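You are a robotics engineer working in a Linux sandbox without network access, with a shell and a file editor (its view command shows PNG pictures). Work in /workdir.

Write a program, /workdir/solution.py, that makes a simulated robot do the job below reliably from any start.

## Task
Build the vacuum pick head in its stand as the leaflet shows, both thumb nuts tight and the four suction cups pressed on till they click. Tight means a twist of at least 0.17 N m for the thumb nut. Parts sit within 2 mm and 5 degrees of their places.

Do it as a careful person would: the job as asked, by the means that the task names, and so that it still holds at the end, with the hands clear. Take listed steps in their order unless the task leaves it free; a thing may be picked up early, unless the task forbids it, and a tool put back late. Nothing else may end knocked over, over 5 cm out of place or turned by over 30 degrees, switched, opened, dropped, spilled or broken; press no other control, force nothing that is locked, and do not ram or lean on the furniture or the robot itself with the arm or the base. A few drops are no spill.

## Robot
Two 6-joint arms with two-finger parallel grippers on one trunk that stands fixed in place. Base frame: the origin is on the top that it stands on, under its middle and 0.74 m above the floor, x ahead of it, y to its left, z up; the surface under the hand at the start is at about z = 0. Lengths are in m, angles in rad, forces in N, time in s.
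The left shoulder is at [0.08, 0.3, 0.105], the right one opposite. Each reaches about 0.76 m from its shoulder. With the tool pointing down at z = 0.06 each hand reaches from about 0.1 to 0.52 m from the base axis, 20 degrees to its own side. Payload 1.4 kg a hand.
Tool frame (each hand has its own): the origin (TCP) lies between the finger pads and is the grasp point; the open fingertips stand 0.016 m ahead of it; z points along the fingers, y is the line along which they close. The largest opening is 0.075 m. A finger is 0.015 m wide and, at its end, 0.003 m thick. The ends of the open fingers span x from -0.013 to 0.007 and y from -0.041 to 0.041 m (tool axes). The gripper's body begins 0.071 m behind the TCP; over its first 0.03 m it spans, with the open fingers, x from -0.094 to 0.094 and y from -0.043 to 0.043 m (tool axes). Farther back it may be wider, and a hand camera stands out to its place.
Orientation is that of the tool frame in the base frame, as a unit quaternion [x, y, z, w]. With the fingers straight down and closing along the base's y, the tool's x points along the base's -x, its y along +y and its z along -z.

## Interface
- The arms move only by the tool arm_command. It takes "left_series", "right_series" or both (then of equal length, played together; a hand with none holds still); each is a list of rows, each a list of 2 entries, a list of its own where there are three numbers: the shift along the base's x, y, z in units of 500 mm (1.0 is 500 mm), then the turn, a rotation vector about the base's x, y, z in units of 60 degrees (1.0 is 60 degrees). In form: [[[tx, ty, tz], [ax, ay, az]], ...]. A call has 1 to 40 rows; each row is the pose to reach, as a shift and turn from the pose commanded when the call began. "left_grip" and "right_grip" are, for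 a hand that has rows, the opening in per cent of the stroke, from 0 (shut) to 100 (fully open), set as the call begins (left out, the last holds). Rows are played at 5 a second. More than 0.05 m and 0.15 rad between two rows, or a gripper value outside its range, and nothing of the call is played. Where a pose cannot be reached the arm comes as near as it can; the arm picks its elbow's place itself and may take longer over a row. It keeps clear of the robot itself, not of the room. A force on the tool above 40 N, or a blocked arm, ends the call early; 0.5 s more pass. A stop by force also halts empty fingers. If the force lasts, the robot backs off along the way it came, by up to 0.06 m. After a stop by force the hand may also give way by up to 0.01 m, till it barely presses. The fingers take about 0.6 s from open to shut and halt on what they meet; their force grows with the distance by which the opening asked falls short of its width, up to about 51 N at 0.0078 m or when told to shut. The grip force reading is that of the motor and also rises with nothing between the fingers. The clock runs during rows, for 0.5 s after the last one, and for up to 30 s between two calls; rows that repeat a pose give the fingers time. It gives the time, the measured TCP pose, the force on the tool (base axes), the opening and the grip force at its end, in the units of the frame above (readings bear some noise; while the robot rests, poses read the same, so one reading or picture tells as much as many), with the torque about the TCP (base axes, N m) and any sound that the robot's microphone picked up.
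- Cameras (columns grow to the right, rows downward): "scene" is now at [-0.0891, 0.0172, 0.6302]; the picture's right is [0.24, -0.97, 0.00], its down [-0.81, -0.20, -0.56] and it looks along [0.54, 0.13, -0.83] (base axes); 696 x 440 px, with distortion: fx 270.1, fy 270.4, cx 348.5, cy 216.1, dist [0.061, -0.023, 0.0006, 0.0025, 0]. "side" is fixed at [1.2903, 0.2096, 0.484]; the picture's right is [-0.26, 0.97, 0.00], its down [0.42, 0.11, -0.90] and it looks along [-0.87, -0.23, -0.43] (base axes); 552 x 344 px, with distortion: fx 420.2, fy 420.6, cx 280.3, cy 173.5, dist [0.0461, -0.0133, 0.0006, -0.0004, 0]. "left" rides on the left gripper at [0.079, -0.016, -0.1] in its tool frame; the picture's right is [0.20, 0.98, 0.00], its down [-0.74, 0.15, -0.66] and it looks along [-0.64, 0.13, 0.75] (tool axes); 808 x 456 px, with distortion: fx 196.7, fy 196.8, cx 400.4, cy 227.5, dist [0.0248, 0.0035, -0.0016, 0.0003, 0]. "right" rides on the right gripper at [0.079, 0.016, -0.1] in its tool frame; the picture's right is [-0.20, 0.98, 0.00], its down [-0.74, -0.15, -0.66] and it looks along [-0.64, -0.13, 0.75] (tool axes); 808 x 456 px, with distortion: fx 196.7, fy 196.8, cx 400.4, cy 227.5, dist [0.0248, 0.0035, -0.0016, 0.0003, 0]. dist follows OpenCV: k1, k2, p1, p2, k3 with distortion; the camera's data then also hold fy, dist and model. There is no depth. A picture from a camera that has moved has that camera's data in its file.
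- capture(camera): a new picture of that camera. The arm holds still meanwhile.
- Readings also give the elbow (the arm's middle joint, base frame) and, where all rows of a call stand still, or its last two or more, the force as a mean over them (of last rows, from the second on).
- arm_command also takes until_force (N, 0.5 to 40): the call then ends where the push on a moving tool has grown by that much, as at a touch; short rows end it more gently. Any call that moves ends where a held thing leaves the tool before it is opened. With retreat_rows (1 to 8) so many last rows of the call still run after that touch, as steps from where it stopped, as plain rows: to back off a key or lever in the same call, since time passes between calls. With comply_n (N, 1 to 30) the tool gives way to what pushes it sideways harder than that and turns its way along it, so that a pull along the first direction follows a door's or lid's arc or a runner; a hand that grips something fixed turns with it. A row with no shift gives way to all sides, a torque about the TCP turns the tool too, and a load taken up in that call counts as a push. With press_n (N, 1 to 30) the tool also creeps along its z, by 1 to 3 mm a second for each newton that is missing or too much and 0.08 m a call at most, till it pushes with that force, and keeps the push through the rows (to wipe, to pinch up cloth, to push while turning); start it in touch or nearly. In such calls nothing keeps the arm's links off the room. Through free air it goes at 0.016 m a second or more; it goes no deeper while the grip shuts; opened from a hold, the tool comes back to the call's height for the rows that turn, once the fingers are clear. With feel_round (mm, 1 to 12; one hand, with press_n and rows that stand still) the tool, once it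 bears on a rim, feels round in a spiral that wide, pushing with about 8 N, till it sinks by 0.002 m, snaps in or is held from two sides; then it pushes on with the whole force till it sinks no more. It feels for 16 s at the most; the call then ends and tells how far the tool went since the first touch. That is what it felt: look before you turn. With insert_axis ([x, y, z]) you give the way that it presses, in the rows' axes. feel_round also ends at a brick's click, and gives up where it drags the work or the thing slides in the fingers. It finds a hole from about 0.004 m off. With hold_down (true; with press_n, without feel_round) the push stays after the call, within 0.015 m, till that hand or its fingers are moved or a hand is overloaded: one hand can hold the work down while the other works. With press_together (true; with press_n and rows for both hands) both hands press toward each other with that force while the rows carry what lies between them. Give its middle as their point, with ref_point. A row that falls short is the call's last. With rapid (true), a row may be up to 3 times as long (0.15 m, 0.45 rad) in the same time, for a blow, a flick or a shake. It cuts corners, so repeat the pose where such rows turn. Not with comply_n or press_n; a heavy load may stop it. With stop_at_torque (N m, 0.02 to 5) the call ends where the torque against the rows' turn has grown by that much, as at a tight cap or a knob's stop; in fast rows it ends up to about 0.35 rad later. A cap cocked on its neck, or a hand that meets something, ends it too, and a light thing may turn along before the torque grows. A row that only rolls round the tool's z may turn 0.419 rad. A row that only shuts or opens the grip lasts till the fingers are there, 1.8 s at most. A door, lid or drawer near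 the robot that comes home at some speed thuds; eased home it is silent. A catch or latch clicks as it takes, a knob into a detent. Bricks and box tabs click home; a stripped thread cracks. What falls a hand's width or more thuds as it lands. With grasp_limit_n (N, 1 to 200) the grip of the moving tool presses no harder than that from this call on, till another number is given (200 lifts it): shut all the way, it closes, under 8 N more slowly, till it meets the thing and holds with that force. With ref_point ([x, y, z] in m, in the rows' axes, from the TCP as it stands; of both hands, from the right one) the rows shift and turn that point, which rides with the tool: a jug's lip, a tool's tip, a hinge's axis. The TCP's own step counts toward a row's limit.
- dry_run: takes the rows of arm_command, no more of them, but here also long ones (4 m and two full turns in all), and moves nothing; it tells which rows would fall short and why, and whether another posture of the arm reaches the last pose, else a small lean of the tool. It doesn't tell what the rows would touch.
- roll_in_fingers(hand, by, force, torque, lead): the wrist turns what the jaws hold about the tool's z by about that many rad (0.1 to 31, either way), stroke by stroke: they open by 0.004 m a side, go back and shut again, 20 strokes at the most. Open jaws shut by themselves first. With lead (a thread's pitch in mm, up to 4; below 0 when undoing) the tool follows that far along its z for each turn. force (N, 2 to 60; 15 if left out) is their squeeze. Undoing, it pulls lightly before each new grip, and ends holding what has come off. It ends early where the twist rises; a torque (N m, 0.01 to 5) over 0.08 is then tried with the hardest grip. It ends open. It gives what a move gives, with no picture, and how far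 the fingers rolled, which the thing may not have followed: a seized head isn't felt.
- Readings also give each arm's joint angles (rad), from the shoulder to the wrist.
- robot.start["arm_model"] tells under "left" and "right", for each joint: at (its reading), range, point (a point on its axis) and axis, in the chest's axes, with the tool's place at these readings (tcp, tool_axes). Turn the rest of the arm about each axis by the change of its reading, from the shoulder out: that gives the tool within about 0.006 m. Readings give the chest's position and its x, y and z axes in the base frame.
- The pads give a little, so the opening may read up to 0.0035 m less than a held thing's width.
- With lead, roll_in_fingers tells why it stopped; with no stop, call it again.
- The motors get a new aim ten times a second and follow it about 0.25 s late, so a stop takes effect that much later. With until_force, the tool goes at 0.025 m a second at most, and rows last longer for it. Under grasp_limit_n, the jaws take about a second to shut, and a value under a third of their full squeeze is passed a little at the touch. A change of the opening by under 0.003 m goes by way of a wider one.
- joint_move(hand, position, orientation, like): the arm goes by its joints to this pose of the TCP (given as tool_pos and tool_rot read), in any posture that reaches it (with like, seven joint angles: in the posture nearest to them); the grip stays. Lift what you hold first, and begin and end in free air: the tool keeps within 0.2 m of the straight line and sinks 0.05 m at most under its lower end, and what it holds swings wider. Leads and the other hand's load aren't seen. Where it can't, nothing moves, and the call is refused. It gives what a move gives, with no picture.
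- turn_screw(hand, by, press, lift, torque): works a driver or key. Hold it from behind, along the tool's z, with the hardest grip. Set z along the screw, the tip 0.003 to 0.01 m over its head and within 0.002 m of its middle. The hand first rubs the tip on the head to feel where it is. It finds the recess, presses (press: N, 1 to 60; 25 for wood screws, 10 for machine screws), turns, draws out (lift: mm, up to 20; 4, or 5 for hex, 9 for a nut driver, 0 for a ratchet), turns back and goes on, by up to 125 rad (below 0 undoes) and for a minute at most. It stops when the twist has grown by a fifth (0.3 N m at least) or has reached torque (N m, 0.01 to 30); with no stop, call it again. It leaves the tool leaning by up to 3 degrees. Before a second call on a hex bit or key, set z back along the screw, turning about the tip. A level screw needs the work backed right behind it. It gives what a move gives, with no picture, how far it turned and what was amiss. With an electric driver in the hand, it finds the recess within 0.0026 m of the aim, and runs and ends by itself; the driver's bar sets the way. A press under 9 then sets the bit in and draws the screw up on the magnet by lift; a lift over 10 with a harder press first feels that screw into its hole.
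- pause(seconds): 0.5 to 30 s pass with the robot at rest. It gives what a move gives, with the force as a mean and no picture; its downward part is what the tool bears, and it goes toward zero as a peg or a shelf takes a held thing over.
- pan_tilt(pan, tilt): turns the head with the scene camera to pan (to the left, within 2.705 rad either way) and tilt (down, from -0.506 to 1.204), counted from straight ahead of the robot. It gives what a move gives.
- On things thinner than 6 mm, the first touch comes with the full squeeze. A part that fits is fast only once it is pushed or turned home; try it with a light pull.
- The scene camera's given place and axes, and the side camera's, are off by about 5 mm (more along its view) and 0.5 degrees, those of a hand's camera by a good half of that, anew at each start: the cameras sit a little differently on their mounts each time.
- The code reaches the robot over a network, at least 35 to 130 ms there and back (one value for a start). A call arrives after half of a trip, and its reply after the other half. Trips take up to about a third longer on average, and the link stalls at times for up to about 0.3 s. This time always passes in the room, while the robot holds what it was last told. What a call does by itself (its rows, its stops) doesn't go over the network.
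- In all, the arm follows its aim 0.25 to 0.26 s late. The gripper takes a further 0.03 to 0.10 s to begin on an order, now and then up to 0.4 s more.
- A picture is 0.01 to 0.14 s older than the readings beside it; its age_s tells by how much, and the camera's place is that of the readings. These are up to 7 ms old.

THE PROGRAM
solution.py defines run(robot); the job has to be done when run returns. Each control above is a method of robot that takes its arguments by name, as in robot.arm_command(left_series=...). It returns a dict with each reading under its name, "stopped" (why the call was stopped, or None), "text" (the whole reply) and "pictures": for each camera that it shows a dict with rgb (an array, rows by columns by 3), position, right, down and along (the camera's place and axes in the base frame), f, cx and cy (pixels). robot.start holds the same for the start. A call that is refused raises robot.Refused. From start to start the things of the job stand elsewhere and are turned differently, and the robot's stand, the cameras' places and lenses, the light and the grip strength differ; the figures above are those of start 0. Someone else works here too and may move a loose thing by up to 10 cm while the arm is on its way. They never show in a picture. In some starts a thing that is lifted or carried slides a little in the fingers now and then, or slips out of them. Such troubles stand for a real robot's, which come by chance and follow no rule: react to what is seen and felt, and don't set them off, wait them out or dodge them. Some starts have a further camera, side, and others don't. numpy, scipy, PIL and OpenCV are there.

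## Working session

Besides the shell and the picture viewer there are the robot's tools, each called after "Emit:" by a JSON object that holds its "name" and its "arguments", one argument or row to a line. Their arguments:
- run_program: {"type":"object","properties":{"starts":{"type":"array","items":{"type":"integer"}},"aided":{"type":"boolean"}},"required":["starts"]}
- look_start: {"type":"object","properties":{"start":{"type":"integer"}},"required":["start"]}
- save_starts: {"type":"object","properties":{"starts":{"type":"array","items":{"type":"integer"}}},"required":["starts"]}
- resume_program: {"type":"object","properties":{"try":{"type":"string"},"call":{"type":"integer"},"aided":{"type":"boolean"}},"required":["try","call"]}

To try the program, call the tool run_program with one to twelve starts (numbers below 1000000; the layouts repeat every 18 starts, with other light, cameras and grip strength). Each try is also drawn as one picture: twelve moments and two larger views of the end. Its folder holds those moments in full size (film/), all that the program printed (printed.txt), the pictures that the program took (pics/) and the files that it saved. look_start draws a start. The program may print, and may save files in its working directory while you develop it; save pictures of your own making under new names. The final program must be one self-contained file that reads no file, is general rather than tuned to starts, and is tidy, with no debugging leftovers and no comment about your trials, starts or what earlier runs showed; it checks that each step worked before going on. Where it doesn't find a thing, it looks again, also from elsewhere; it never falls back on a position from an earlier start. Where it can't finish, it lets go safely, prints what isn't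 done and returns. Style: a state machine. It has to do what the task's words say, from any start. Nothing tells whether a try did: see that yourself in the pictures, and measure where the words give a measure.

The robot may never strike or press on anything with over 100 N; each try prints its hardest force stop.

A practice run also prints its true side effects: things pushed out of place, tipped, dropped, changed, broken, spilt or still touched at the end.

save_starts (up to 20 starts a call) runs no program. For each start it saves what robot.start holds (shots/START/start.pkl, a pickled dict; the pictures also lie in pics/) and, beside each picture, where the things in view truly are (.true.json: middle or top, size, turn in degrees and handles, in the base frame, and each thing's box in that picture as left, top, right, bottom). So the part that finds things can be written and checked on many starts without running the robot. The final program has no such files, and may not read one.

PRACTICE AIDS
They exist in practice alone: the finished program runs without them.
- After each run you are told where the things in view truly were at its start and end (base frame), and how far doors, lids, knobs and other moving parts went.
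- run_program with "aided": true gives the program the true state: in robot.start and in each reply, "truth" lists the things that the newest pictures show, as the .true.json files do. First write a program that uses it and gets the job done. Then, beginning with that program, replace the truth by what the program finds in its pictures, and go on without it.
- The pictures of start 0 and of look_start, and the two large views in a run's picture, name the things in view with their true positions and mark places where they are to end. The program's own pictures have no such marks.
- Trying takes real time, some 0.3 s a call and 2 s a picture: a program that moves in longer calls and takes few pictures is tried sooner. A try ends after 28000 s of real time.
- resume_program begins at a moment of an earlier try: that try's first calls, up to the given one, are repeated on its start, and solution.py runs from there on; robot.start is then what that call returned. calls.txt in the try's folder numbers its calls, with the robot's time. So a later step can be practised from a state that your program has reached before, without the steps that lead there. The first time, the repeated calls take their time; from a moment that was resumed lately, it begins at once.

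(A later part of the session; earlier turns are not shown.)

```bash
cd /workdir/dev; cat p_grasp.py p_world.py
```

```text
# ---------------------------------------------------------------- ways to hold the parts

SPARE_OPENING, NUT_OPENING, STROKE_ANGLE = 0.012, 0.034, 170 * DEG
LEAST_COST, SHIFT_COST, RELAY_COST = 0.55, 2.5, 1.0     # of being anywhere, of shifting a part on its rest and of setting it down
SLIDE = 30                                  # millimetres that a long part can be drawn along its rest
PITCHES = np.r_[-25:51:5, 53:69:3] * DEG
LIFT = {"bar": 0.04, "plate": 0.03, "stem": 0.036, "cup": 0.025, "nut": 0.025}      # how far a part is raised from its place
HOVER = {"bar": 0.042, "plate": 0.058, "stem": 0.042, "cup": 0.028, "nut": 0.025}     # how high it arrives over its seat


class Grasp:
    """A way to hold a part: where the fingertips pinch it (mm), and how the tool leans and turns on it.

    The pads lie flat on the part unless they are rolled, to pinch it across its diagonal; skewed, they only straddle it."""

    def __init__(self, at, width, pitch, yaw=None, roll=0.0, skew=0.0, slant=0.0, cost=0.0):
        self.at, self.width, self.pitch, self.yaw, self.slant = np.array(at) * MM, width * MM, pitch, yaw, slant
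        self.lean, self.square, self.cost = rot_z(skew) @ rot_x(roll) @ tool_axes(0, pitch), not (roll or skew), cost
        self.tip = np.array([1.5 + 5 * np.sin(pitch), 0, 14]) * MM

    def tool(self, part_pose, heading=None):
        """The tool's pose on the part; on a round part it has the heading, in the base frame, that is given."""
        R = rot_z(heading - yaw_of(part_pose) if self.yaw is None else self.yaw) @ self.lean
        return part_pose @ pose(R, self.at - R @ self.tip)

    def above(self, tool, height, taking=False):
        """The tool's pose so high over the given one; a part that stands in no hole is approached and lifted along a slant."""
        return shifted(tool, height * (UP - self.slant * taking * tool[:3, 2] * (1, 1, 0)))


class Hold(Grasp):
    """A grasp with the part as it truly sits in the fingers."""

    def __init__(self, grasp, part):
        self.__dict__.update(grasp.__dict__, part=part)

    def tool(self, part_pose, heading=None):
        back = inverse(self.part.pose_on_parent())
        turn = 0.0 if heading is None else heading - heading_of(part_pose @ back)
        return part_pose @ pose(rot_z(turn)) @ back


def side_pinch(kind, x, depth, pitch, yaw, roll=0.0, skew=0.0, cost=0.0):
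    """A pinch of the bar or the plate, with the fingertips so deep past its middle line."""
    width, height = (36, BAR_HEIGHT) if kind == "bar" else (30, PLATE_HEIGHT)
    at = np.array([x, 0, height / 2]) - depth * (rot_z(yaw) @ rot_x(roll))[:, 2]
    across = (width * np.cos(roll) + height * abs(np.sin(roll))) / np.cos(skew) + 5 * abs(np.tan(skew))
    return Grasp(at, across, pitch, yaw, roll, skew, 0.4, cost + abs(pitch - 10 * DEG) + abs(x) / 60)


@lru_cache(None)
def grasps_for(kind):
    """The ways to hold a part, the surest first; held far from its middle, a long part pivots in the fingers."""
    if kind in ROUND:
        height, width = {"stem": (15, 12), "cup": (8.5, 20), "nut": (6, 24)}[kind]
        grasps = [Grasp((0, 0, height + higher), width, pitch, slant=slant, cost=1.5 * abs(pitch - 10 * DEG) + extra) for pitch in PITCHES
                  for higher, slant, extra in ([(0, 0, 0), (0, 1.5, 0.3), (3, 1.5, 1)] if kind == "nut" else [(0, 0, 0)])]
        return sorted(grasps, key=lambda grasp: grasp.cost)
    if kind == "bar":       # place along it, depth, roll and cost
        ways = [(x, depth, 0, (x / (34 + depth)) ** 6 + (6 - depth) / 6) for x in (0, 15, 25, 32, 40, 48) for depth in (6, 3, 1)]
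        ways += [(x, 7, 31, 2.5) for x in (20, 30)]
    else:
        ways = [(x, 1, 0, (x / 55) ** 4) for x in (0, 20, 32, 44, 55, 66, 82, 92)] + [(x, 4, 15, 2) for x in (0, 25, 50)]
    grasps = [side_pinch(kind, x, depth, pitch, yaw, roll * DEG, cost=cost) for along, depth, lean, cost in ways
              for x, roll, yaw, pitch in product({along, -along}, {lean, -lean}, (0, np.pi), PITCHES)]
    return sorted(grasps, key=lambda grasp: grasp.cost)


def strain_of(q):
    """A cost for a posture near the joints' limits, a straight elbow or a bent wrist."""
    return 0.03 / min((q - LOW).min(), (HIGH - q).min()) + 0.4 / (q[2] - 0.24) ** 2 + 0.1 * abs(q[5]) + 0.2 * abs(q[4] - np.pi / 2)


def headings_at(hand, point, step):
    out = point - base_of(hand.side)
    return np.arctan2(out[1], out[0]) + np.arange(-120, 121, step) * DEG


class Station:
    """A place where a hand takes or leaves a part, with the poses that the part may have there."""

    def __init__(self, hand, part, poses, taking):
        self.hand, self.part, self.poses, self.taking = hand, part, poses, taking
        self.room, self.lift = Room(hand, but=[part], parked=True), (LIFT if taking else HOVER)[part.kind]

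    def options(self, grasp):
        """The postures in reach with this grasp, the most comfortable first."""
        options = []
        for part_pose, heading in product(self.poses, [None] if grasp.yaw is not None else headings_at(self.hand, self.poses[0][:3, 3], 10)):
            tool = grasp.tool(part_pose, heading)
            low = self.hand.joints_to(tool, 0.04)
            high = None if low is None else self.hand.joints_to(grasp.above(tool, self.lift, self.taking), 0.04)
            if high is not None:
                options.append((max(strain_of(low), strain_of(high)), part_pose, heading, tool, low, high))
        return sorted(options, key=lambda option: option[0])

    def best(self, grasp, limit=np.inf):
        """The cost, part pose and heading of the best way to be here with this grasp."""
        best, opening = (np.inf, None, None), grasp.width + SPARE_OPENING
        for cost, part_pose, heading, tool, low, high in self.options(grasp):
            if cost + 0.3 > min(best[0], limit):
                break
            gaps = self.part.shape.gaps(moved_balls(inverse(part_pose) @ tool, gripper_balls(self.hand.side, grasp.width + 0.004)))
            body = gaps[2 * len(FINGER_BALLS):].min()
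            if body < 0.0005 or gaps.min() < -0.001:
                continue
            cost, risk = cost + 2 * np.exp(-body / 0.012), self.room.risk(low, opening)
            if cost + risk < best[0]:
                best = min(best, (cost + max(risk, self.room.risk(high, opening)), part_pose, heading), key=lambda b: b[0])
        return best


class Carry:
    """The best hand and grasp for taking a part, from where it is or from another pose, to one of some poses."""

    def __init__(self, world, part, goals, start=None, limit=np.inf):
        self.part, self.cost = part, limit
        for hand in world.hands.values():
            source = Station(hand, part, [part.pose() if start is None else start], True)
            target = Station(hand, part, goals, False)
            for grasp in grasps_for(part.kind):
                if grasp.cost + 2 * LEAST_COST > self.cost:
                    break
                taking, _, heading = source.best(grasp, self.cost - grasp.cost - LEAST_COST)
                cost = grasp.cost + taking
                cost += target.best(grasp, self.cost - cost)[0] if cost + LEAST_COST < self.cost else np.inf
                if cost < self.cost:
                    self.cost, self.hand, self.grasp, self.heading = cost, hand, grasp, heading

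    def tool(self, height=0.0):
        """The tool's pose for taking the part, or so high over it."""
        return self.grasp.above(self.grasp.tool(self.part.pose(), self.heading), height, True)


class Shift(Carry):
    """The best way to make a long part easy to carry: to turn it on its rest by one end and to draw it nearer."""

    def __init__(self, world, part, goals, limit):
        self.part, self.cost, self.heading, rest = part, limit, None, part.parent.pose()
        near = -np.sign(part.pose()[:3, 0] @ part.pose()[:3, 3])
        places, depth = ((60, 78, 92), 3) if part.kind == "bar" else ((55, 92), 1)
        for turn in np.array([0, -10, 10, -20, 20]) * DEG:
            turned = pose(rot_z(turn)) @ part.local
            drawn = turned @ place(near * SLIDE, 0)
            after = Carry(world, part, goals, rest @ drawn, self.cost).cost + SHIFT_COST + abs(turn)
            for hand in world.hands.values() if after < self.cost else ():
                first, *later = (Station(hand, part, [T], True) for T in (part.pose(), rest @ turned, rest @ drawn))
                for x, yaw, pitch in product(near * np.array(places), (0, np.pi), PITCHES):
                    pinch = side_pinch(part.kind, x, depth, pitch, yaw)
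                    cost = after + 0.2 * sum(station.best(pinch)[0] for station in later)
                    for skew in np.sign(turn) * np.array([0, 12, 24, 36]) * DEG if cost < self.cost else ():
                        grasp = side_pinch(part.kind, x, depth, pitch, yaw, skew=skew)
                        total = cost + abs(skew) + 0.4 * first.best(grasp)[0]
                        if total < self.cost:
                            self.cost, self.hand, self.grasp, self.pinch = total, hand, grasp, pinch
                            self.turned, self.drawn = turned, drawn


class Relay(Carry):
    """The best way to set a part down on a free spot of the table, from where it is easy to carry on."""

    def __init__(self, world, part, goals, limit):
        self.part, self.cost = part, limit
        spots = np.mgrid[0.16:0.4:0.04, -0.16:0.3:0.04, :1, :1].reshape(4, -1).T
        spots = spots[Room(world.hands["left"], but=[part]).gaps_to_things(spots + (0, 0, 0.05, 0)) > 0.045]
        for x, y, *_ in sorted(spots, key=lambda spot: norm(spot[:2] - (0.24, 0.5 * part.pose()[1, 3])))[:24:3]:
            stop = flat_pose(x, y, 0)
            after = Carry(world, part, goals, stop, self.cost - RELAY_COST).cost + RELAY_COST
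            first = Carry(world, part, [stop], limit=self.cost - after + 2 * LEAST_COST)
            if first.cost + after - 2 * LEAST_COST < self.cost - 0.01:
                self.cost, self.stop = first.cost + after - 2 * LEAST_COST, stop
                self.hand, self.grasp, self.heading = first.hand, first.grasp, first.heading


class Strokes:
    """The best hand, lean and range of headings for turning a nut on its stud."""

    def __init__(self, world, nut, seat):
        self.nut, self.worth = nut, 0.0
        for hand, pitch in product(world.hands.values(), np.r_[0:56:5] * DEG):
            grasp = Grasp((0, 0, min(7 + 6 * pitch, 11.5)), 24, pitch)
            room, run, ease = Room(hand, but=[nut], parked=True), [], np.cos(pitch)
            for heading in headings_at(hand, seat[:3, 3], 5) if STROKE_ANGLE * ease > 1.2 * self.worth else ():
                q = hand.joints_to(grasp.tool(seat, heading), 0.05)
                cost = np.inf if q is None or q[2] < 0.72 else strain_of(q) + room.risk(q, 0.028, 0.05)
                run = (run + [(heading, cost)])[-round(STROKE_ANGLE / (5 * DEG)) - 1:] if cost < 4 else []
                worth = (run[-1][0] - run[0][0]) * ease / (1 + 0.2 * np.mean([c for _, c in run])) if len(run) > 3 else 0
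                if worth > self.worth:
                    self.worth, self.hand, self.grasp, self.first, self.last = worth, hand, grasp, run[-1][0], run[0][0]
                    self.easiest = min(run[3:], key=lambda item: item[1])[0]
        if not self.worth:
            raise Trouble("no hand can turn the nut")
        room = Room(self.hand, but=[nut], parked=True)
        postures = (self.hand.joints_to(self.grasp.tool(seat, h)) for h in np.linspace(self.last, self.first, 12))
        self.lift = np.clip(0.016 - min(room.gaps(q, NUT_OPENING)[1] for q in postures if q is not None), 0.003, 0.01)

    def tool(self, heading, height=0.0):
        return shifted(self.grasp.tool(self.nut.pose(), heading), height * UP)

    def heading(self):
        return self.easiest + wrap(heading_of(self.hand.pose()) - self.easiest)

    def path(self, end, pace=0.125, lead=0.0, lift=0.0):
        """Readings for a swing round the nut to this heading, following a thread of this lead or else lifted on the way."""
        start = self.heading()
        headings = np.linspace(start, end, int(abs(end - start) / pace) + 2)
        tools = [self.tool(h, lift + lead * (h - start) / (2 * np.pi)) for h in headings]
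        path = [self.hand.joints_to(tool, 0.0) for tool in (tools + [self.tool(end)] if lift else tools[1:])]
        if any(q is None for q in path):
            raise Trouble("a stroke is out of reach")
        return path

# ---------------------------------------------------------------- what is believed about the world

SIZE_SPREAD, SIZE_KEEP = 0.02, 0.9          # of how much larger than it is a small part looks


def spread_of(shift, turn, height=None, tilt=None):
    """Standard deviations of a pose's six errors, from millimetres and degrees."""
    height, tilt = shift if height is None else height, turn if tilt is None else tilt
    return np.array([shift * MM, shift * MM, height * MM, tilt * DEG, tilt * DEG, turn * DEG])


class Belief:
    """Mean and covariance of all the small errors: those of the arms, the cameras and the things' places."""

    def __init__(self):
        self.x, self.cov = np.zeros(0), np.zeros((0, 0))

    def add(self, spread):
        slot = len(self.x) + np.arange(len(spread))
        self.x, self.cov = np.pad(self.x, (0, len(spread))), np.pad(self.cov, (0, len(spread)))
        self.loosen(slot, spread)
        return slot

    def loosen(self, slot, spread):
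        self.cov[slot, slot] += np.square(spread)

    def tie(self, slot, source, slopes):
        """Adds to these errors what is still unknown of the source's errors, by the given slopes."""
        self.cov[slot, :] += slopes @ self.cov[source, :]
        self.cov[:, slot] += self.cov[:, source] @ slopes.T

    def fade(self, slot, keep, spread):
        """Keeps only this share of what is known of these errors, whose usual size is the spread."""
        self.x[slot] *= keep
        self.cov[slot, :] *= keep
        self.cov[:, slot] *= keep
        self.loosen(slot, np.sqrt(1 - keep ** 2) * np.asarray(spread))


class Thing:
    """A thing that stands on the table (no parent), lies on another thing or is held by a hand."""

    def __init__(self, belief, kind, parent, local, spread):
        self.belief, self.kind, self.slot = belief, kind, belief.add(np.zeros(6))
        self.put(parent, local, spread)

    @property
    def shape(self):
        return SHAPES[self.kind]

    def put(self, parent, local, spread):
        self.parent, self.local = parent, local
        self.belief.fade(self.slot, 0, spread)

    def pose_on_parent(self, x=None):
        return self.local @ small_pose((self.belief.x if x is None else x)[self.slot])

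    def pose(self, x=None):
        local = self.pose_on_parent(x)
        return local if self.parent is None else self.parent.pose(x) @ local

    def doubt(self, amount, sideways=0.3):
        """Allows for the thing having shifted by about so many millimetres, in the ways that are open to it.

        In the fingers it slides up or down, and sideways only by the given share of that."""
        if isinstance(self.parent, Hand):
            pads = inverse(self.pose_on_parent()) @ pose(p=(2 * MM, 0, 6 * MM))
            ways = np.block([[pads[:3, :3], np.cross(pads[:3, 3], pads[:3, :3].T).T], [np.zeros((3, 3)), pads[:3, :3]]])
            ways = ways * amount * np.r_[np.array([sideways, 0.2, sideways]) * MM, np.array([0.4, PIVOTS[self.kind], 0.4]) * DEG]
            self.belief.cov[np.ix_(self.slot, self.slot)] += ways @ ways.T
            self.belief.loosen(self.slot[2:3], [amount * MM * np.sqrt(1 - sideways ** 2)])
        else:
            self.belief.loosen(self.slot, amount * spread_of(1, 0.5 * (self.kind not in ROUND), 0, 0))

    def doubt_widely(self, amount):
        """The same for what it lies on, and for a long part also on its rest."""
        self.root().doubt(amount, 0.4)
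        if isinstance(self.parent, Thing) and self.parent.kind.endswith("rest"):
            self.doubt(amount / 2)

    def root(self):
        return self.parent.root() if isinstance(self.parent, Thing) else self

    def balls(self):
        """Balls that fill the thing, in its own frame."""
        balls = [(x, y, z, r) for x, y, z0, z1, r in self.shape.cylinders for z in np.linspace(min(z0 + r, z1), max(z1 - r, z0), 3)]
        for lo, hi in self.shape.boxes:
            r = min(hi - lo) / 2
            balls += [(x, y, lo[2] + r, r) for x in np.linspace(lo[0] + r, hi[0] - r, 12) for y in (lo[1] + r, hi[1] - r)]
        return np.array(balls)


class World:
    """The things and the hands, and what the pictures tell about their places."""

    def __init__(self, robot):
        self.robot, self.belief, self.things = robot, Belief(), []
        self.reply, self.heard = robot.start, ""
        self.head_slot = self.belief.add(spread_of(5, 0.5, 8))
        self.size_slots = {kind: self.belief.add([SIZE_SPREAD])[0] for kind in ROUND}
        self.hands = {side: Hand(self, side) for side in SIDE}

    def all(self, kind):
        return [thing for thing in self.things if thing.kind == kind]

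    def one(self, kind):
        return next(iter(self.all(kind)), None)

    def add(self, kind, parent, local, spread):
        self.things.append(Thing(self.belief, kind, parent, local, spread))
        return self.things[-1]

    def loads(self, thing):
        return [load for load in self.things if load.parent is thing]

    def other(self, hand):
        return self.hands["left" if hand.side == "right" else "right"]

    def call(self, name, **arguments):
        self.reply = getattr(self.robot, name)(**arguments)
        self.heard += str(self.reply.get("heard") or "")
        for hand in self.hands.values():
            hand.read(self.reply)
        return self.reply

    def view(self, camera):
        return View(self.robot.capture(camera=camera)["pictures"][camera])

    def hide_robot(self, view, camera, but=None):
        balls = [MAST_BALLS]
        for hand in self.hands.values():
            balls += arm_balls(hand.side, hand.q, hand.width)[:1 if hand is but else 3]
        view.hide_balls(moved_balls(inverse(camera), np.vstack(balls)))

    def hand_view(self, hand):
        view = self.view(hand.side)
        hand.read_camera(view)
        self.hide_robot(view, hand.camera(), but=hand)
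        return view

    def overview(self, hand=None):
        """A new picture of the table, by the head's camera or a hand's."""
        if hand is None:
            view = self.view("scene")
            self.hide_robot(view, view.told)
            return Overview(view, lambda x: view.told @ small_pose(x[self.head_slot]), self.head_slot, self.belief.x)
        view = self.hand_view(hand)
        view.hide_balls(moved_balls(inverse(hand.mount()), gripper_balls(hand.side, hand.width)))
        return Overview(view, lambda x: hand.pose(x) @ hand.mount(x), hand.slots, self.belief.x)

    def look(self, hand, *things, doubt=4, hanging=False):
        """Takes a picture with the hand's camera, corrects the belief by it and says whether it shows the first thing.

        Where the outline of one of the things is found only in part, it is sought farther off too;
        a part that hangs in the fingers also farther down, if the camera sees it from the side."""
        view, belief = self.hand_view(hand), self.belief
        belief.fade(list(self.size_slots.values()), SIZE_KEEP, SIZE_SPREAD)
        before = prior = belief.x, belief.cov
        sight = Sight(self, hand, view)
        for thing in things if doubt else ():
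            held, plain, start, support = thing.parent is hand, sight, prior, sight.support(thing)
            slides = [0] if support < (0.62 if held and thing.kind in ROUND else 0.8) else []
            if held and hanging and support < 0.72 and tilt_of(hand.camera()) < 145 * DEG:
                slides += range(4, LONGEST_SLIDE[thing.kind] + 1, 4)
            for slide in slides:
                belief.x, belief.cov = start[0].copy(), start[1].copy()
                belief.x[thing.slot[:3]] -= slide * MM * thing.pose()[2, :3]
                thing.doubt_widely(1.2 if slide else doubt)
                other = Sight(self, hand, view)
                if other.beats(plain, thing) and other.support(thing) > max(sight.support(thing), 0.68 * (slide > 0)):
                    sight, prior = other, (belief.x, belief.cov)
            belief.x, belief.cov = prior
        self.sight = sight
        shown = sight.support(things[0]) > (0.45 if things[0].kind == "stem" and things[0].parent is hand else 0.5 if things[0].kind == "stem" else 0.58)
        belief.x, belief.cov = (sight.fit.x, sight.fit.cov) if shown and sight.fit.support()[0] > 0.45 else before
        return shown

    def solids(self, but=()):
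        """The things that stand still, for working out clearances."""
        return [(thing.shape, inverse(thing.pose()), SIZES.get(thing.kind, 0.15))
                for thing in self.things if thing not in but and not isinstance(thing.parent, Hand)]


class Sight:
    """One picture of a hand's camera, fitted to the things near it."""

    def __init__(self, world, hand, view):
        self.view, belief = view, world.belief
        eye = hand.camera()[:3, 3]
        things = self.things = [t for t in world.things if norm(t.pose()[:3, 3] - eye) < 0.5 and t.parent is not world.other(hand)]
        shapes = [thing.shape for thing in self.things] + [gripper_shape(hand.width)]
        used = [k for k, thing in enumerate(self.things) if thing.kind != "leaflet"]
        groups = [world.things.index(thing.root()) for thing in self.things] + [-1]
        slots = [hand.slots, list(world.size_slots.values())]
        for thing in self.things:
            while isinstance(thing, Thing):
                slots.append(thing.slot)
                thing = thing.parent

        def poses_of(x):
            tool = inverse(hand.mount(x))
            known = {hand: tool, None: tool @ inverse(hand.pose(x))}

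            def seen(thing):
                if thing not in known:
                    known[thing] = seen(thing.parent) @ thing.pose_on_parent(x)
                return known[thing]
            sizes = [x[world.size_slots[thing.kind]] if thing.kind in ROUND else 0 for thing in things]
            return [shifted(seen(thing), -size * seen(thing)[:3, 3]) for thing, size in zip(things, sizes)] + [tool]

        self.fit = Fit(view, shapes, poses_of, belief.x, belief.cov, used, groups, np.unique(np.concatenate(slots)))

    def found(self, thing):
        """The share of this thing's outline that was found, and how many points that is."""
        return self.fit.support([k for k, other in enumerate(self.things) if other is thing])

    def support(self, thing):
        return self.found(thing)[0]

    def beats(self, other, thing):
        """Whether clearly more of this thing was found than in the other fit, and no less of the whole."""
        (share, count), (other_share, other_count) = self.found(thing), other.found(thing)
        return share > other_share + 0.12 and count > 1.1 * other_count and self.fit.support()[0] > other.fit.support()[0] - 0.03
```

```bash
cd /workdir/dev; cat p_survey.py p_things.py; cat dev_tail.py
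```

```text
# ---------------------------------------------------------------- finding things in the head camera's picture

CELL = 0.004
SURE = 1.35         # of a find, out of 2
GRID_X, GRID_Y = np.arange(-0.2, 1.05, CELL), np.arange(-0.7, 0.85, CELL)


def patch(x0, x1, y0, y1):
    return np.mgrid[x0:x1 + 0.1:2.0, y0:y1 + 0.1:2.0].reshape(2, -1).T


def frame(length, width):
    points = patch(-length, length, -width, width)
    return points[(np.abs(points) > (length - 5, width - 5)).any(1)]


def spots(places, length, width):
    return np.vstack([patch(x - length, x + length, -width, width) for x in places])


def look_of(kind, loads):
    """Points (mm) of a thing that bears these loads, their height, the colour expected there and its weight."""
    stored = [local[0, 3] / MM for _, local in loads] or STORED
    return {
        "leaflet": [(patch(-200, 200, -88, -78), 27, "pale", 1), (patch(-200, 200, -32, -22), 133, "pale", 1),
                    (patch(-200, 200, 24, 34), 243, "pale", 1), (patch(-200, 200, -125, -108), 0, "pale", -1.5),
                    (patch(-200, 200, 50, 60), 290, "pale", -1), (spots((-230, 230), 8, 6) + (0, -60), 70, "pale", -1)],
        "stand": [(spots((-91, 91), 16, 22), 50, "dark", 2), (patch(-30, 30, -20, 20), 8, "dark", -0.5),
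                  (frame(131, 41), 8, "green", -1), (frame(148, 58), 0, "green", 1)],
        "plate rest": [(on_load(frame(100, 13), loads), 21, "orange", 2), (on_load(frame(114, 27), loads), 21, "orange", -1)],
        "board": [(spots(stored, 5, 5), 25, "blue", 2), (frame(97, 17), 10, "pale", 1), (frame(114, 34), 0, "green", 1),
                  (spots((-50, 0, 50), 3, 3), 25, "blue", -0.5)],
        "block": [(frame(97, 17), 20, "pale", 2), (frame(118, 38), 10, "green", 1.5), (spots(STORED, 5, 5), 35, "blue", -0.7)],
        "bar rest": [(on_load(frame(100, 15), loads), 56, colour, weight) for colour, weight in (("green", -1), ("dark", -0.5), ("orange", -0.5))]
        + [(frame(82, 27), 15, "green", -1), (frame(125, 50), 30, "green", 1.5)],
        "nut": [(frame(9, 9), 12, "brass", 1), (frame(9, 9), 12, "green", -1.5), (frame(25, 25), 6, "ground", 1.5)],
    }[kind]


def on_load(points, loads):
    return points @ loads[0][1][:2, :2].T + loads[0][1][:2, 3] / MM if loads else points


def colour_maps(view):
    """How much each pixel is (1) or isn't (-1) of each colour; 0 where the view is blind."""
    red, green, blue = np.log(cv2.GaussianBlur(view.rgb, (0, 0), 0.6) + 8).transpose(2, 0, 1)
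    warm, cold = red - green, blue - green
    free = np.isinf(view.clear)
    table = (warm < -0.12) & (cold < 0.03) & free
    if table.sum() < 100:
        table = free
    light = (red + green + blue) / 3
    light = light - np.median(light[table])
    off_table = warm - 0.55 * np.median(warm[table])
    levels = {"green": np.minimum(-off_table, 0.12 - cold) / 0.05, "orange": np.minimum(off_table - 0.25, warm - cold - 0.2) / 0.1,
              "blue": np.minimum(cold - 0.33, -warm + 0.05) / 0.1,
              "brass": np.minimum(np.maximum(warm - cold - 0.15, red - 5.4), off_table) / 0.08,
              "dark": np.minimum(-light - 0.2, 0.3 - cold) / 0.15,
              "pale": np.minimum(np.minimum(light + 0.1, off_table), 0.3 - np.abs(warm - cold)) / 0.08}
    levels["ground"] = np.maximum(levels["green"], np.minimum(-light, 0.12 - np.abs(warm - cold)) / 0.06)
    return {name: np.where(free, np.clip(level, -1, 1), 0).astype(np.float32) for name, level in levels.items()}


class Overview:
    """A picture of the table, laid flat at whatever height is asked for.

    camera_of(x) gives the camera's pose, which depends on the errors in the given slots of the belief."""

    def __init__(self, view, camera_of, slots, x):
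        self.view, self.camera_of, self.slots, self.camera = view, camera_of, slots, camera_of(x)
        self.colours, self.pixels = colour_maps(view), {}

    def flat(self, colour, height):
        if height not in self.pixels:
            x, y = np.meshgrid(GRID_X, GRID_Y, indexing="ij")
            points = apply(inverse(self.camera), np.stack([x, y, np.full(x.shape, height * MM)], -1))
            self.pixels[height] = np.where(points[..., 2:] > 0.05, self.view.project(points), -9).astype(np.float32)
        return cv2.remap(self.colours[colour], self.pixels[height], None, cv2.INTER_LINEAR)

    def candidates(self, kind, loads, near):
        """The three places (score, x, y, yaw) that look most like this thing, anywhere or near a pose."""
        probes = look_of(kind, loads)
        maps = [self.flat(colour, height) for _, height, colour, _ in probes]
        size = int(max(np.linalg.norm(points, axis=1).max() for points, *_ in probes) * MM / CELL) + 2
        yaws = np.arange(0, 360 if kind == "leaflet" else 180, 6) * DEG if near is None else yaw_of(near) + np.arange(-84, 90, 6) * DEG
        best, best_yaw = np.full(maps[0].shape, -9.0), np.zeros(maps[0].shape)
        for yaw in yaws[:1] if kind == "nut" else yaws:
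            score = 0
            for (points, _, _, weight), image in zip(probes, maps):
                kernel = np.zeros((2 * size + 1,) * 2, np.float32)
                cells = (points @ rot_z(yaw)[:2, :2].T * MM / CELL).round().astype(int) + size
                np.add.at(kernel, tuple(cells.T), weight / len(cells))
                score = score + cv2.filter2D(image, -1, kernel, borderType=cv2.BORDER_CONSTANT)
            best_yaw[score > best] = yaw
            best = np.maximum(best, score)
        if near is not None:
            best[np.hypot(GRID_X[:, None] - near[0, 3], GRID_Y - near[1, 3]) > 0.2] = -9
        for _ in range(3):
            i, j = np.unravel_index(best.argmax(), best.shape)
            yield best[i, j] / sum(abs(p[3]) for p in probes), GRID_X[i], GRID_Y[j], best_yaw[i, j]
            cv2.circle(best, (int(j), int(i)), 6 if kind == "nut" else 15, -9, -1)

    def find(self, kind, loads, near=None):
        """How sure it is, by its colours and its outline, that the thing stands at the likeliest pose, and that pose."""
        items, back, found = [(kind, pose()), *loads], inverse(self.camera), []
        spread = (0.015, 0.015, 0.06) if kind == "leaflet" else (0.006, 0.006, 0.05 * (kind != "nut"))
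        for score, *guess in self.candidates(kind, loads, near):
            fit = Fit(self.view, [SHAPES[k] for k, _ in items], lambda v: [back @ flat_pose(*v) @ T for _, T in items],
                      np.array(guess), np.diag(np.square(spread)))
            support = fit.support()[0]
            found.append((score + (0.3 + 0.4 * support if kind == "nut" else support), flat_pose(*fit.x)))
        return max(found, key=lambda item: item[0])

    def slopes(self, T, x):
        """How the pose of a thing that was found at T goes with the errors of the camera's pose."""
        own, slopes = inverse(self.camera) @ T, np.zeros((6, len(self.slots)))
        for k, slot in enumerate(self.slots):
            camera = self.camera_of(x + 1e-4 * (np.arange(len(x)) == slot))
            seen = camera @ own
            sight = seen[:3, 3] - camera[:3, 3]
            slopes[:3, k] = apply(inverse(T), seen[:3, 3] - sight * (seen[2, 3] - T[2, 3]) / sight[2]) * 1e4
            slopes[5, k] = wrap(yaw_of(seen) - yaw_of(T)) * 1e4
        return slopes

    def cover(self, shape, T):
        """Takes a thing that has been found out of the search for the others."""
        for lo, hi in shape.boxes + [((x - r, y - r, z0), (x + r, y + r, z1)) for x, y, z0, z1, r in shape.cylinders]:
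            corners = apply(inverse(self.camera) @ T, list(product(*zip(lo, hi))))
            if corners[:, 2].min() > 0.02:
                self.view.hide(corners)
        for image in self.colours.values():
            image[np.isfinite(self.view.clear)] = 0

# ---------------------------------------------------------------- the things of the job (millimetres)

HOLES = (-48, -16, 16, 48)          # stem places along the bar
STUDS = (-88, 88)
STORED = (-75, -25, 25, 75)         # places along the stem block and the peg board
POCKET_FLOOR, BAR_HEIGHT, STUD_HEIGHT = 45, 22, 26
BAR_REST_HEIGHT, PLATE_REST_HEIGHT, BLOCK_HEIGHT, BOARD_HEIGHT = 34, 14, 20, 10
PLATE_HEIGHT, NUT_HEIGHT, CUP_HEIGHT = 8, 16, 22
THREAD_START, THREAD_LEAD = 7.5, 1.25       # a nut's height over the plate when it is put on; its way in one turn
SPIGOT, FLANGE, STEM_BODY, STEM_TOP = 14, 3, 35, 45


def stand_shape():
    shape = Shape().box((-135, -44.7, 0), (135, 44.7, 7.5), "top foot")
    for k in (-1, 1):
        inner, outer = k * 70.6, k * 111.5
        lo, hi = sorted((inner, outer))
        shape.box((lo, -26.2, 7.5), (hi, 26.2, POCKET_FLOOR), "side foot")
        shape.box((min(k * 105, outer), -26.2, POCKET_FLOOR), (max(k * 105, outer), 26.2, 54), "")
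        shape.line((outer, -26.2, 54), (outer, 26.2, 54)).line((inner, -19, POCKET_FLOOR - 0.5), (inner, 19, POCKET_FLOOR - 0.5))
        for side in (-1, 1):
            shape.box((lo, min(side * 20, side * 26.2), POCKET_FLOOR), (hi, max(side * 20, side * 26.2), 54), "")
            shape.line((inner, side * 26.2, 54), (outer, side * 26.2, 54))
    return shape


def bar_shape():
    shape = Shape().box((-103, -18, 0), (103, 18, 21.6)).turned(0, 0, -26, 0, 16.8, rims="foot")
    for x in HOLES:
        shape.ring(x, 0, 21.6, 6.6)
    for x in STUDS:
        shape.turned(x, 0, 21.6, 46.8, 3.8, rims="top")
    return shape


def plate_shape():
    shape = Shape().box((-103, -15, 0), (103, 15, 7.5))
    for x in HOLES + STUDS:
        shape.ring(x, 0, 7.5, 6.5 if x in HOLES else 4.5)
    return shape


def rest_shape(length, width, inner, height):
    shape = Shape().box((-length, -width, 0), (length, width, 3), "top foot")
    return shape.box((-length, -width, 3), (-inner, width, height), "top side") \
                .box((inner, -width, 3), (length, width, height), "top side")


def stem_shape():
    shape = Shape(2).turned(0, 0, 0, FLANGE + 0.5, 9).turned(0, 0, FLANGE, STEM_BODY, 6, rims="top")
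    for height in (-8.0, -10.1):        # the sealing ring
        shape.ring(0, 0, height, 5.1, ((1, 0), (1, 0)))
    return shape.turned(0, 0, STEM_BODY, 42, 3.6, rims="").ring(0, 0, STEM_TOP, 1.6).turned(0, 0, -SPIGOT, 0, 5, rims="foot")


def cup_shape():
    shape = Shape(2).turned(0, 0, 0, 8, 7.3, rims="foot").turned(0, 0, 10.7, 11.7, 9.9, rims="foot")
    return shape.turned(0, 0, 11.7, 21, 9.3, rims="").turned(0, 0, 21, CUP_HEIGHT, 9.7, rims="top")


def nut_shape():
    shape = Shape(2).turned(0, 0, 6.4, NUT_HEIGHT - 0.7, 11.8, rims="foot").turned(0, 0, 0, 6.4, 7.4, rims="foot")
    return shape.ring(0, 0, NUT_HEIGHT - 0.4, 11.6, ((1, 0), (0, 1)), rounded=True).ring(0, 0, NUT_HEIGHT, 4)


def leaflet_shape():
    """A leaning sheet on an easel; its printed side looks along -y."""
    shape = Shape(8)
    corners = [(-210, -96, 2), (210, -96, 2), (210, 40, 265), (-210, 40, 265)]
    for a, b in zip(corners, corners[1:] + corners[:1]):
        shape.line(a, b, (0, -0.89, 0.46), (0, -0.89, 0.46))
    for k in range(8):
        shape.box((-212, -96 + 17 * k, 0), (212, 100, 33.5 * (k + 1)), "")
    return shape


def gripper_shape(width):
    """The gripper in the tool's frame, with the outline that its own camera sees of the fingers."""
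    shape = Shape(2.5).hull([(x, y, z) for x in (-90, 9) for y in (-62, 62) for z in (-60, -100)])
    shape.hull([(x, y, z) for x in (-80, -8) for y in (-36, 36) for z in (-90, -200)])
    tip = [(7, 0, 16), (-3.1, 0, 16), (7, 2, 15.5), (-3.1, 1.5, 15.5), (-15.9, 0, 1.5), (-15.9, 3, 1.5)]
    knee = [(7.4, 0, -13.4), (7.4, 6.8, -13.4), (-29, 0, -13.4), (-29, 4, -13.4)]
    root = [(7.8, 0, -48.2), (7.8, 21.5, -48.2), (8, 0, -66), (8, 24, -66), (-78, 0, -66), (-78, 24, -66)]
    for side in (-1, 1):
        def spread(points):
            return [(x, side * (y + width / MM / 2), z) for x, y, z in points]
        shape.hull(spread(tip + knee)).hull(spread(knee + root))
        for edge in ([(7, 2, 15), (7.4, 6.8, -13.4), (7.8, 21, -48.2)], [(-3.1, -0.2, 16), (-15.9, -0.3, 1.5), (-50, 1.9, -37)],
                     [(4.7, 0, 16), (5.9, 1.5, 16)]):
            for a, b in zip(spread(edge), spread(edge[1:])):
                shape.line(a, b, (1, 0, 0), (1, 0, 0))
    return shape


SHAPES = {
    "stand": stand_shape(), "bar": bar_shape(), "plate": plate_shape(), "stem": stem_shape(), "cup": cup_shape(),
    "nut": nut_shape(), "leaflet": leaflet_shape(),
    "bar rest": rest_shape(85, 30, 65, BAR_REST_HEIGHT), "plate rest": rest_shape(75, 25, 65, PLATE_REST_HEIGHT),
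    "block": Shape().box((-100, -20, 0), (100, 20, BLOCK_HEIGHT - 0.4)),
    "board": Shape().box((-100, -20, 0), (100, 20, BOARD_HEIGHT - 0.4)),
}


def place(x, z):
    return pose(p=(x * MM, 0, z * MM))


# What lies on each thing at the start, and where.
LOADS = {
    "stand": [], "leaflet": [], "nut": [],
    "bar rest": [("bar", place(0, BAR_REST_HEIGHT))],
    "plate rest": [("plate", place(0, PLATE_REST_HEIGHT))],
    "block": [("stem", place(x, BLOCK_HEIGHT)) for x in STORED],
    "board": [("cup", place(x, BOARD_HEIGHT)) for x in STORED],
}

SIZES = {"leaflet": 0.35, "stem": 0.045, "cup": 0.025, "nut": 0.02}             # metres from a thing's origin
ROUND = ("stem", "cup", "nut")
PIVOTS = {"bar": 2, "plate": 2, "stem": 2, "cup": 0.6, "nut": 0.4}              # degrees for a millimetre's slip in the fingers
LONGEST_SLIDE = {"bar": 12, "plate": 8, "stem": 28, "cup": 12, "nut": 8}         # millimetres, before a part leaves the fingers
WEIGHTS = {"bar": 4.4, "plate": 1.0, "stem": 0.3, "cup": 0.0, "nut": 0.3}      # newtons

# ================= development only =================
import sys as _sys, time as _time, pickle as _pickle, traceback as _tb
_sys.path.insert(0, '/workdir/dev')
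import ckpt as _ck
np.set_printoptions(precision=3, suppress=True, linewidth=220)
def _f(v, k=1000, n=1): return '[' + ' '.join(f'{x*k:.{n}f}' for x in np.ravel(v)) + ']'
class _Robot:
    def __init__(s, r, n): s.r, s.start, s.Refused, s.n, s.truth, s.t, s.log = r, r.start, r.Refused, n, None, 0, []
    def __getattr__(s, name):
        def f(**k):
            rep = getattr(s.r, name)(**k); s.n += 1
            s.truth = rep.get('truth', s.truth); s.t = rep.get('time', s.t)
            s.log.append((s.n, name, k, {a: b for a, b in rep.items() if a not in ('pictures', 'truth', 'arm_model')}))
            extra = [l for l in rep['text'].split('\n') if not l.startswith(('left_', 'right_', 'time', 'chest', 'head', 'truth', 'Picture', 'picture', 'ok', 'OK', 'stops so far')) and 'joints allow' not in l and l.strip()]
            if name != 'capture' and (rep['stopped'] or extra): print(f'  #{s.n} {name} !!', rep['stopped'], str(extra)[:400])
            return rep
        return f
_send = Hand.send
def send(self, aims, width=None, **o):
    q0 = self.q.copy(); ok = _send(self, aims, width, **o); r = self.world.robot
    print(f'  #{r.n} t{r.t:.0f} {self.side[0]} n{len(aims)} p{_f(self.pose()[:3,3])} dq{_f(self.q-q0,n=0)} lag{_f(self.aim-self.q,n=0)} F{_f(self.force,1,0)} w{self.width*1000:.1f}' + (f' {({k:v for k,v in o.items() if "series" not in k})}' if o else ''))
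    return ok
Hand.send = send
_move = Hand.move
def move(self, T, *a, **o):
    ok = _move(self, T, *a, **o); d = difference(self.pose(), T)
    print(f'      miss{_f(d[:3])} {_f(d[3:],1/DEG)}'); return ok
Hand.move = move
_nudge = Hand.nudge
def nudge(self, T, points, *a, **o):
    b = self.miss(T, points); ok = _nudge(self, T, points, *a, **o)
    print(f'      nudge{_f(b)} -> {_f(self.miss(T, points))} {_f(difference(self.pose(), T)[3:],1/DEG)}'); return ok
Hand.nudge = nudge
_NAMES = {'bar': 'vacuum bar', 'plate': 'keeper plate', 'stem': 'cup stem', 'cup': 'suction cup', 'nut': 'thumb nut', 'block': 'stem block', 'board': 'peg board'}
_MID = {'bar': 11, 'plate': 4, 'stem': 15.5, 'cup': 11, 'nut': 8, 'block': 10, 'board': 8}
def _truth(world, t):
    T = world.robot.truth; T = T['things'] if isinstance(T, dict) else T
    if not T or t.kind not in _NAMES: return ''
    c = apply(t.pose(), (0, 0, _MID[t.kind] * MM)); m = [x for x in T if x['name'] == _NAMES[t.kind]]
    if not m: return ''
    x = min(m, key=lambda x: norm(x['centre'] - c))
    return f" true{_f(x['centre'],n=0)} yaw{x['yaw']} tilt{x['tilt']} err{_f(c-x['centre'])}"
_look = World.look
def look(self, hand, thing, *a, **k):
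    p0 = hand.pose(); t0 = _time.process_time(); ok = _look(self, hand, thing, *a, **k); s = self.sight; d = difference(hand.pose(), p0); fit = s.fit; n = self.robot.n
    sup = ' '.join(f'{t.kind[:2]}{s.support(t):.1f}' for i, t in enumerate(s.things) if fit.share[fit.owner == i].sum() > 12 and norm(t.pose()[:3,3]-hand.pose()[:3,3]) < .13)
    print(f'  #{n} LOOK {hand.side[0]} {ok} sup{fit.support()[0]:.2f} z{fit.surprise:.1f} jump{_f(d[:3])}{_f(d[3:],1/DEG)} {sup} cpu{_time.process_time()-t0:.1f}')
    t = thing or hand.held
    if t is not None:
        print(f'      {"held" if t is hand.held else "sees"} {t.kind} s{s.support(t):.2f} at{_f(t.pose()[:3,3])} up{_f(t.pose()[:2,2],1/DEG)} yaw{yaw_of(t.pose())/DEG:.1f} x{_f(self.belief.x[t.slot])}' + _truth(self, t))
    if _OVERLAY and len(fit.owner):
        im = cv2.resize(s.view.rgb, None, fx=2, fy=2, interpolation=cv2.INTER_CUBIC).clip(0, 255).astype(np.uint8)
        for uv, f in zip(fit.outline.pixels(fit.x), fit.found):
            cv2.circle(im, tuple((((uv + .5) * 2 - .5) * 16).round().astype(int).tolist()), 11, (0, 255, 0) if f else (255, 0, 0), -1, cv2.LINE_AA, 4)
        cv2.imwrite(f'ov{n:04d}.jpg', im[:700, 300:1316][::-1, ::-1, ::-1], [cv2.IMWRITE_JPEG_QUALITY, 88])
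    return ok
World.look = look
def run(robot):
    r = _Robot(robot, _RESUME[1] if _RESUME else 0); _ck.G.update(globals()); _ck.G['_robot'] = r; t0 = _time.time()
    r.truth = robot.start.get('truth')
    if _RESUME: job, state = _ck.load(_RESUME[0])
    else: job, state = Job(r), 'prepare'
    try:
        if _HOOK: state = _HOOK(job, state)
        while state and state != _STOP:
            print(f'=== {state} #{r.n} t{r.t:.0f} real{_time.time()-t0:.0f}'); _ck.save((job, state), f'ck{r.n:04d}.pkl')
            state = job.step(state) if hasattr(job, 'step') else getattr(job, state)()
        print(f'=== END {state} #{r.n} t{r.t:.0f} real{_time.time()-t0:.0f}'); _ck.save((job, state), f'ck{r.n:04d}.pkl')
    except Exception: print(_tb.format_exc())
    for h in job.world.hands.values(): print(' ', h.side, 'foot', _f(job.world.belief.x[h.foot_slot]), 'off', _f(job.world.belief.x[h.offset_slot]), 'lag', _f(h.lag.state.T, n=0))
    _pickle.dump(r.log, open('log.pkl', 'wb'))
```

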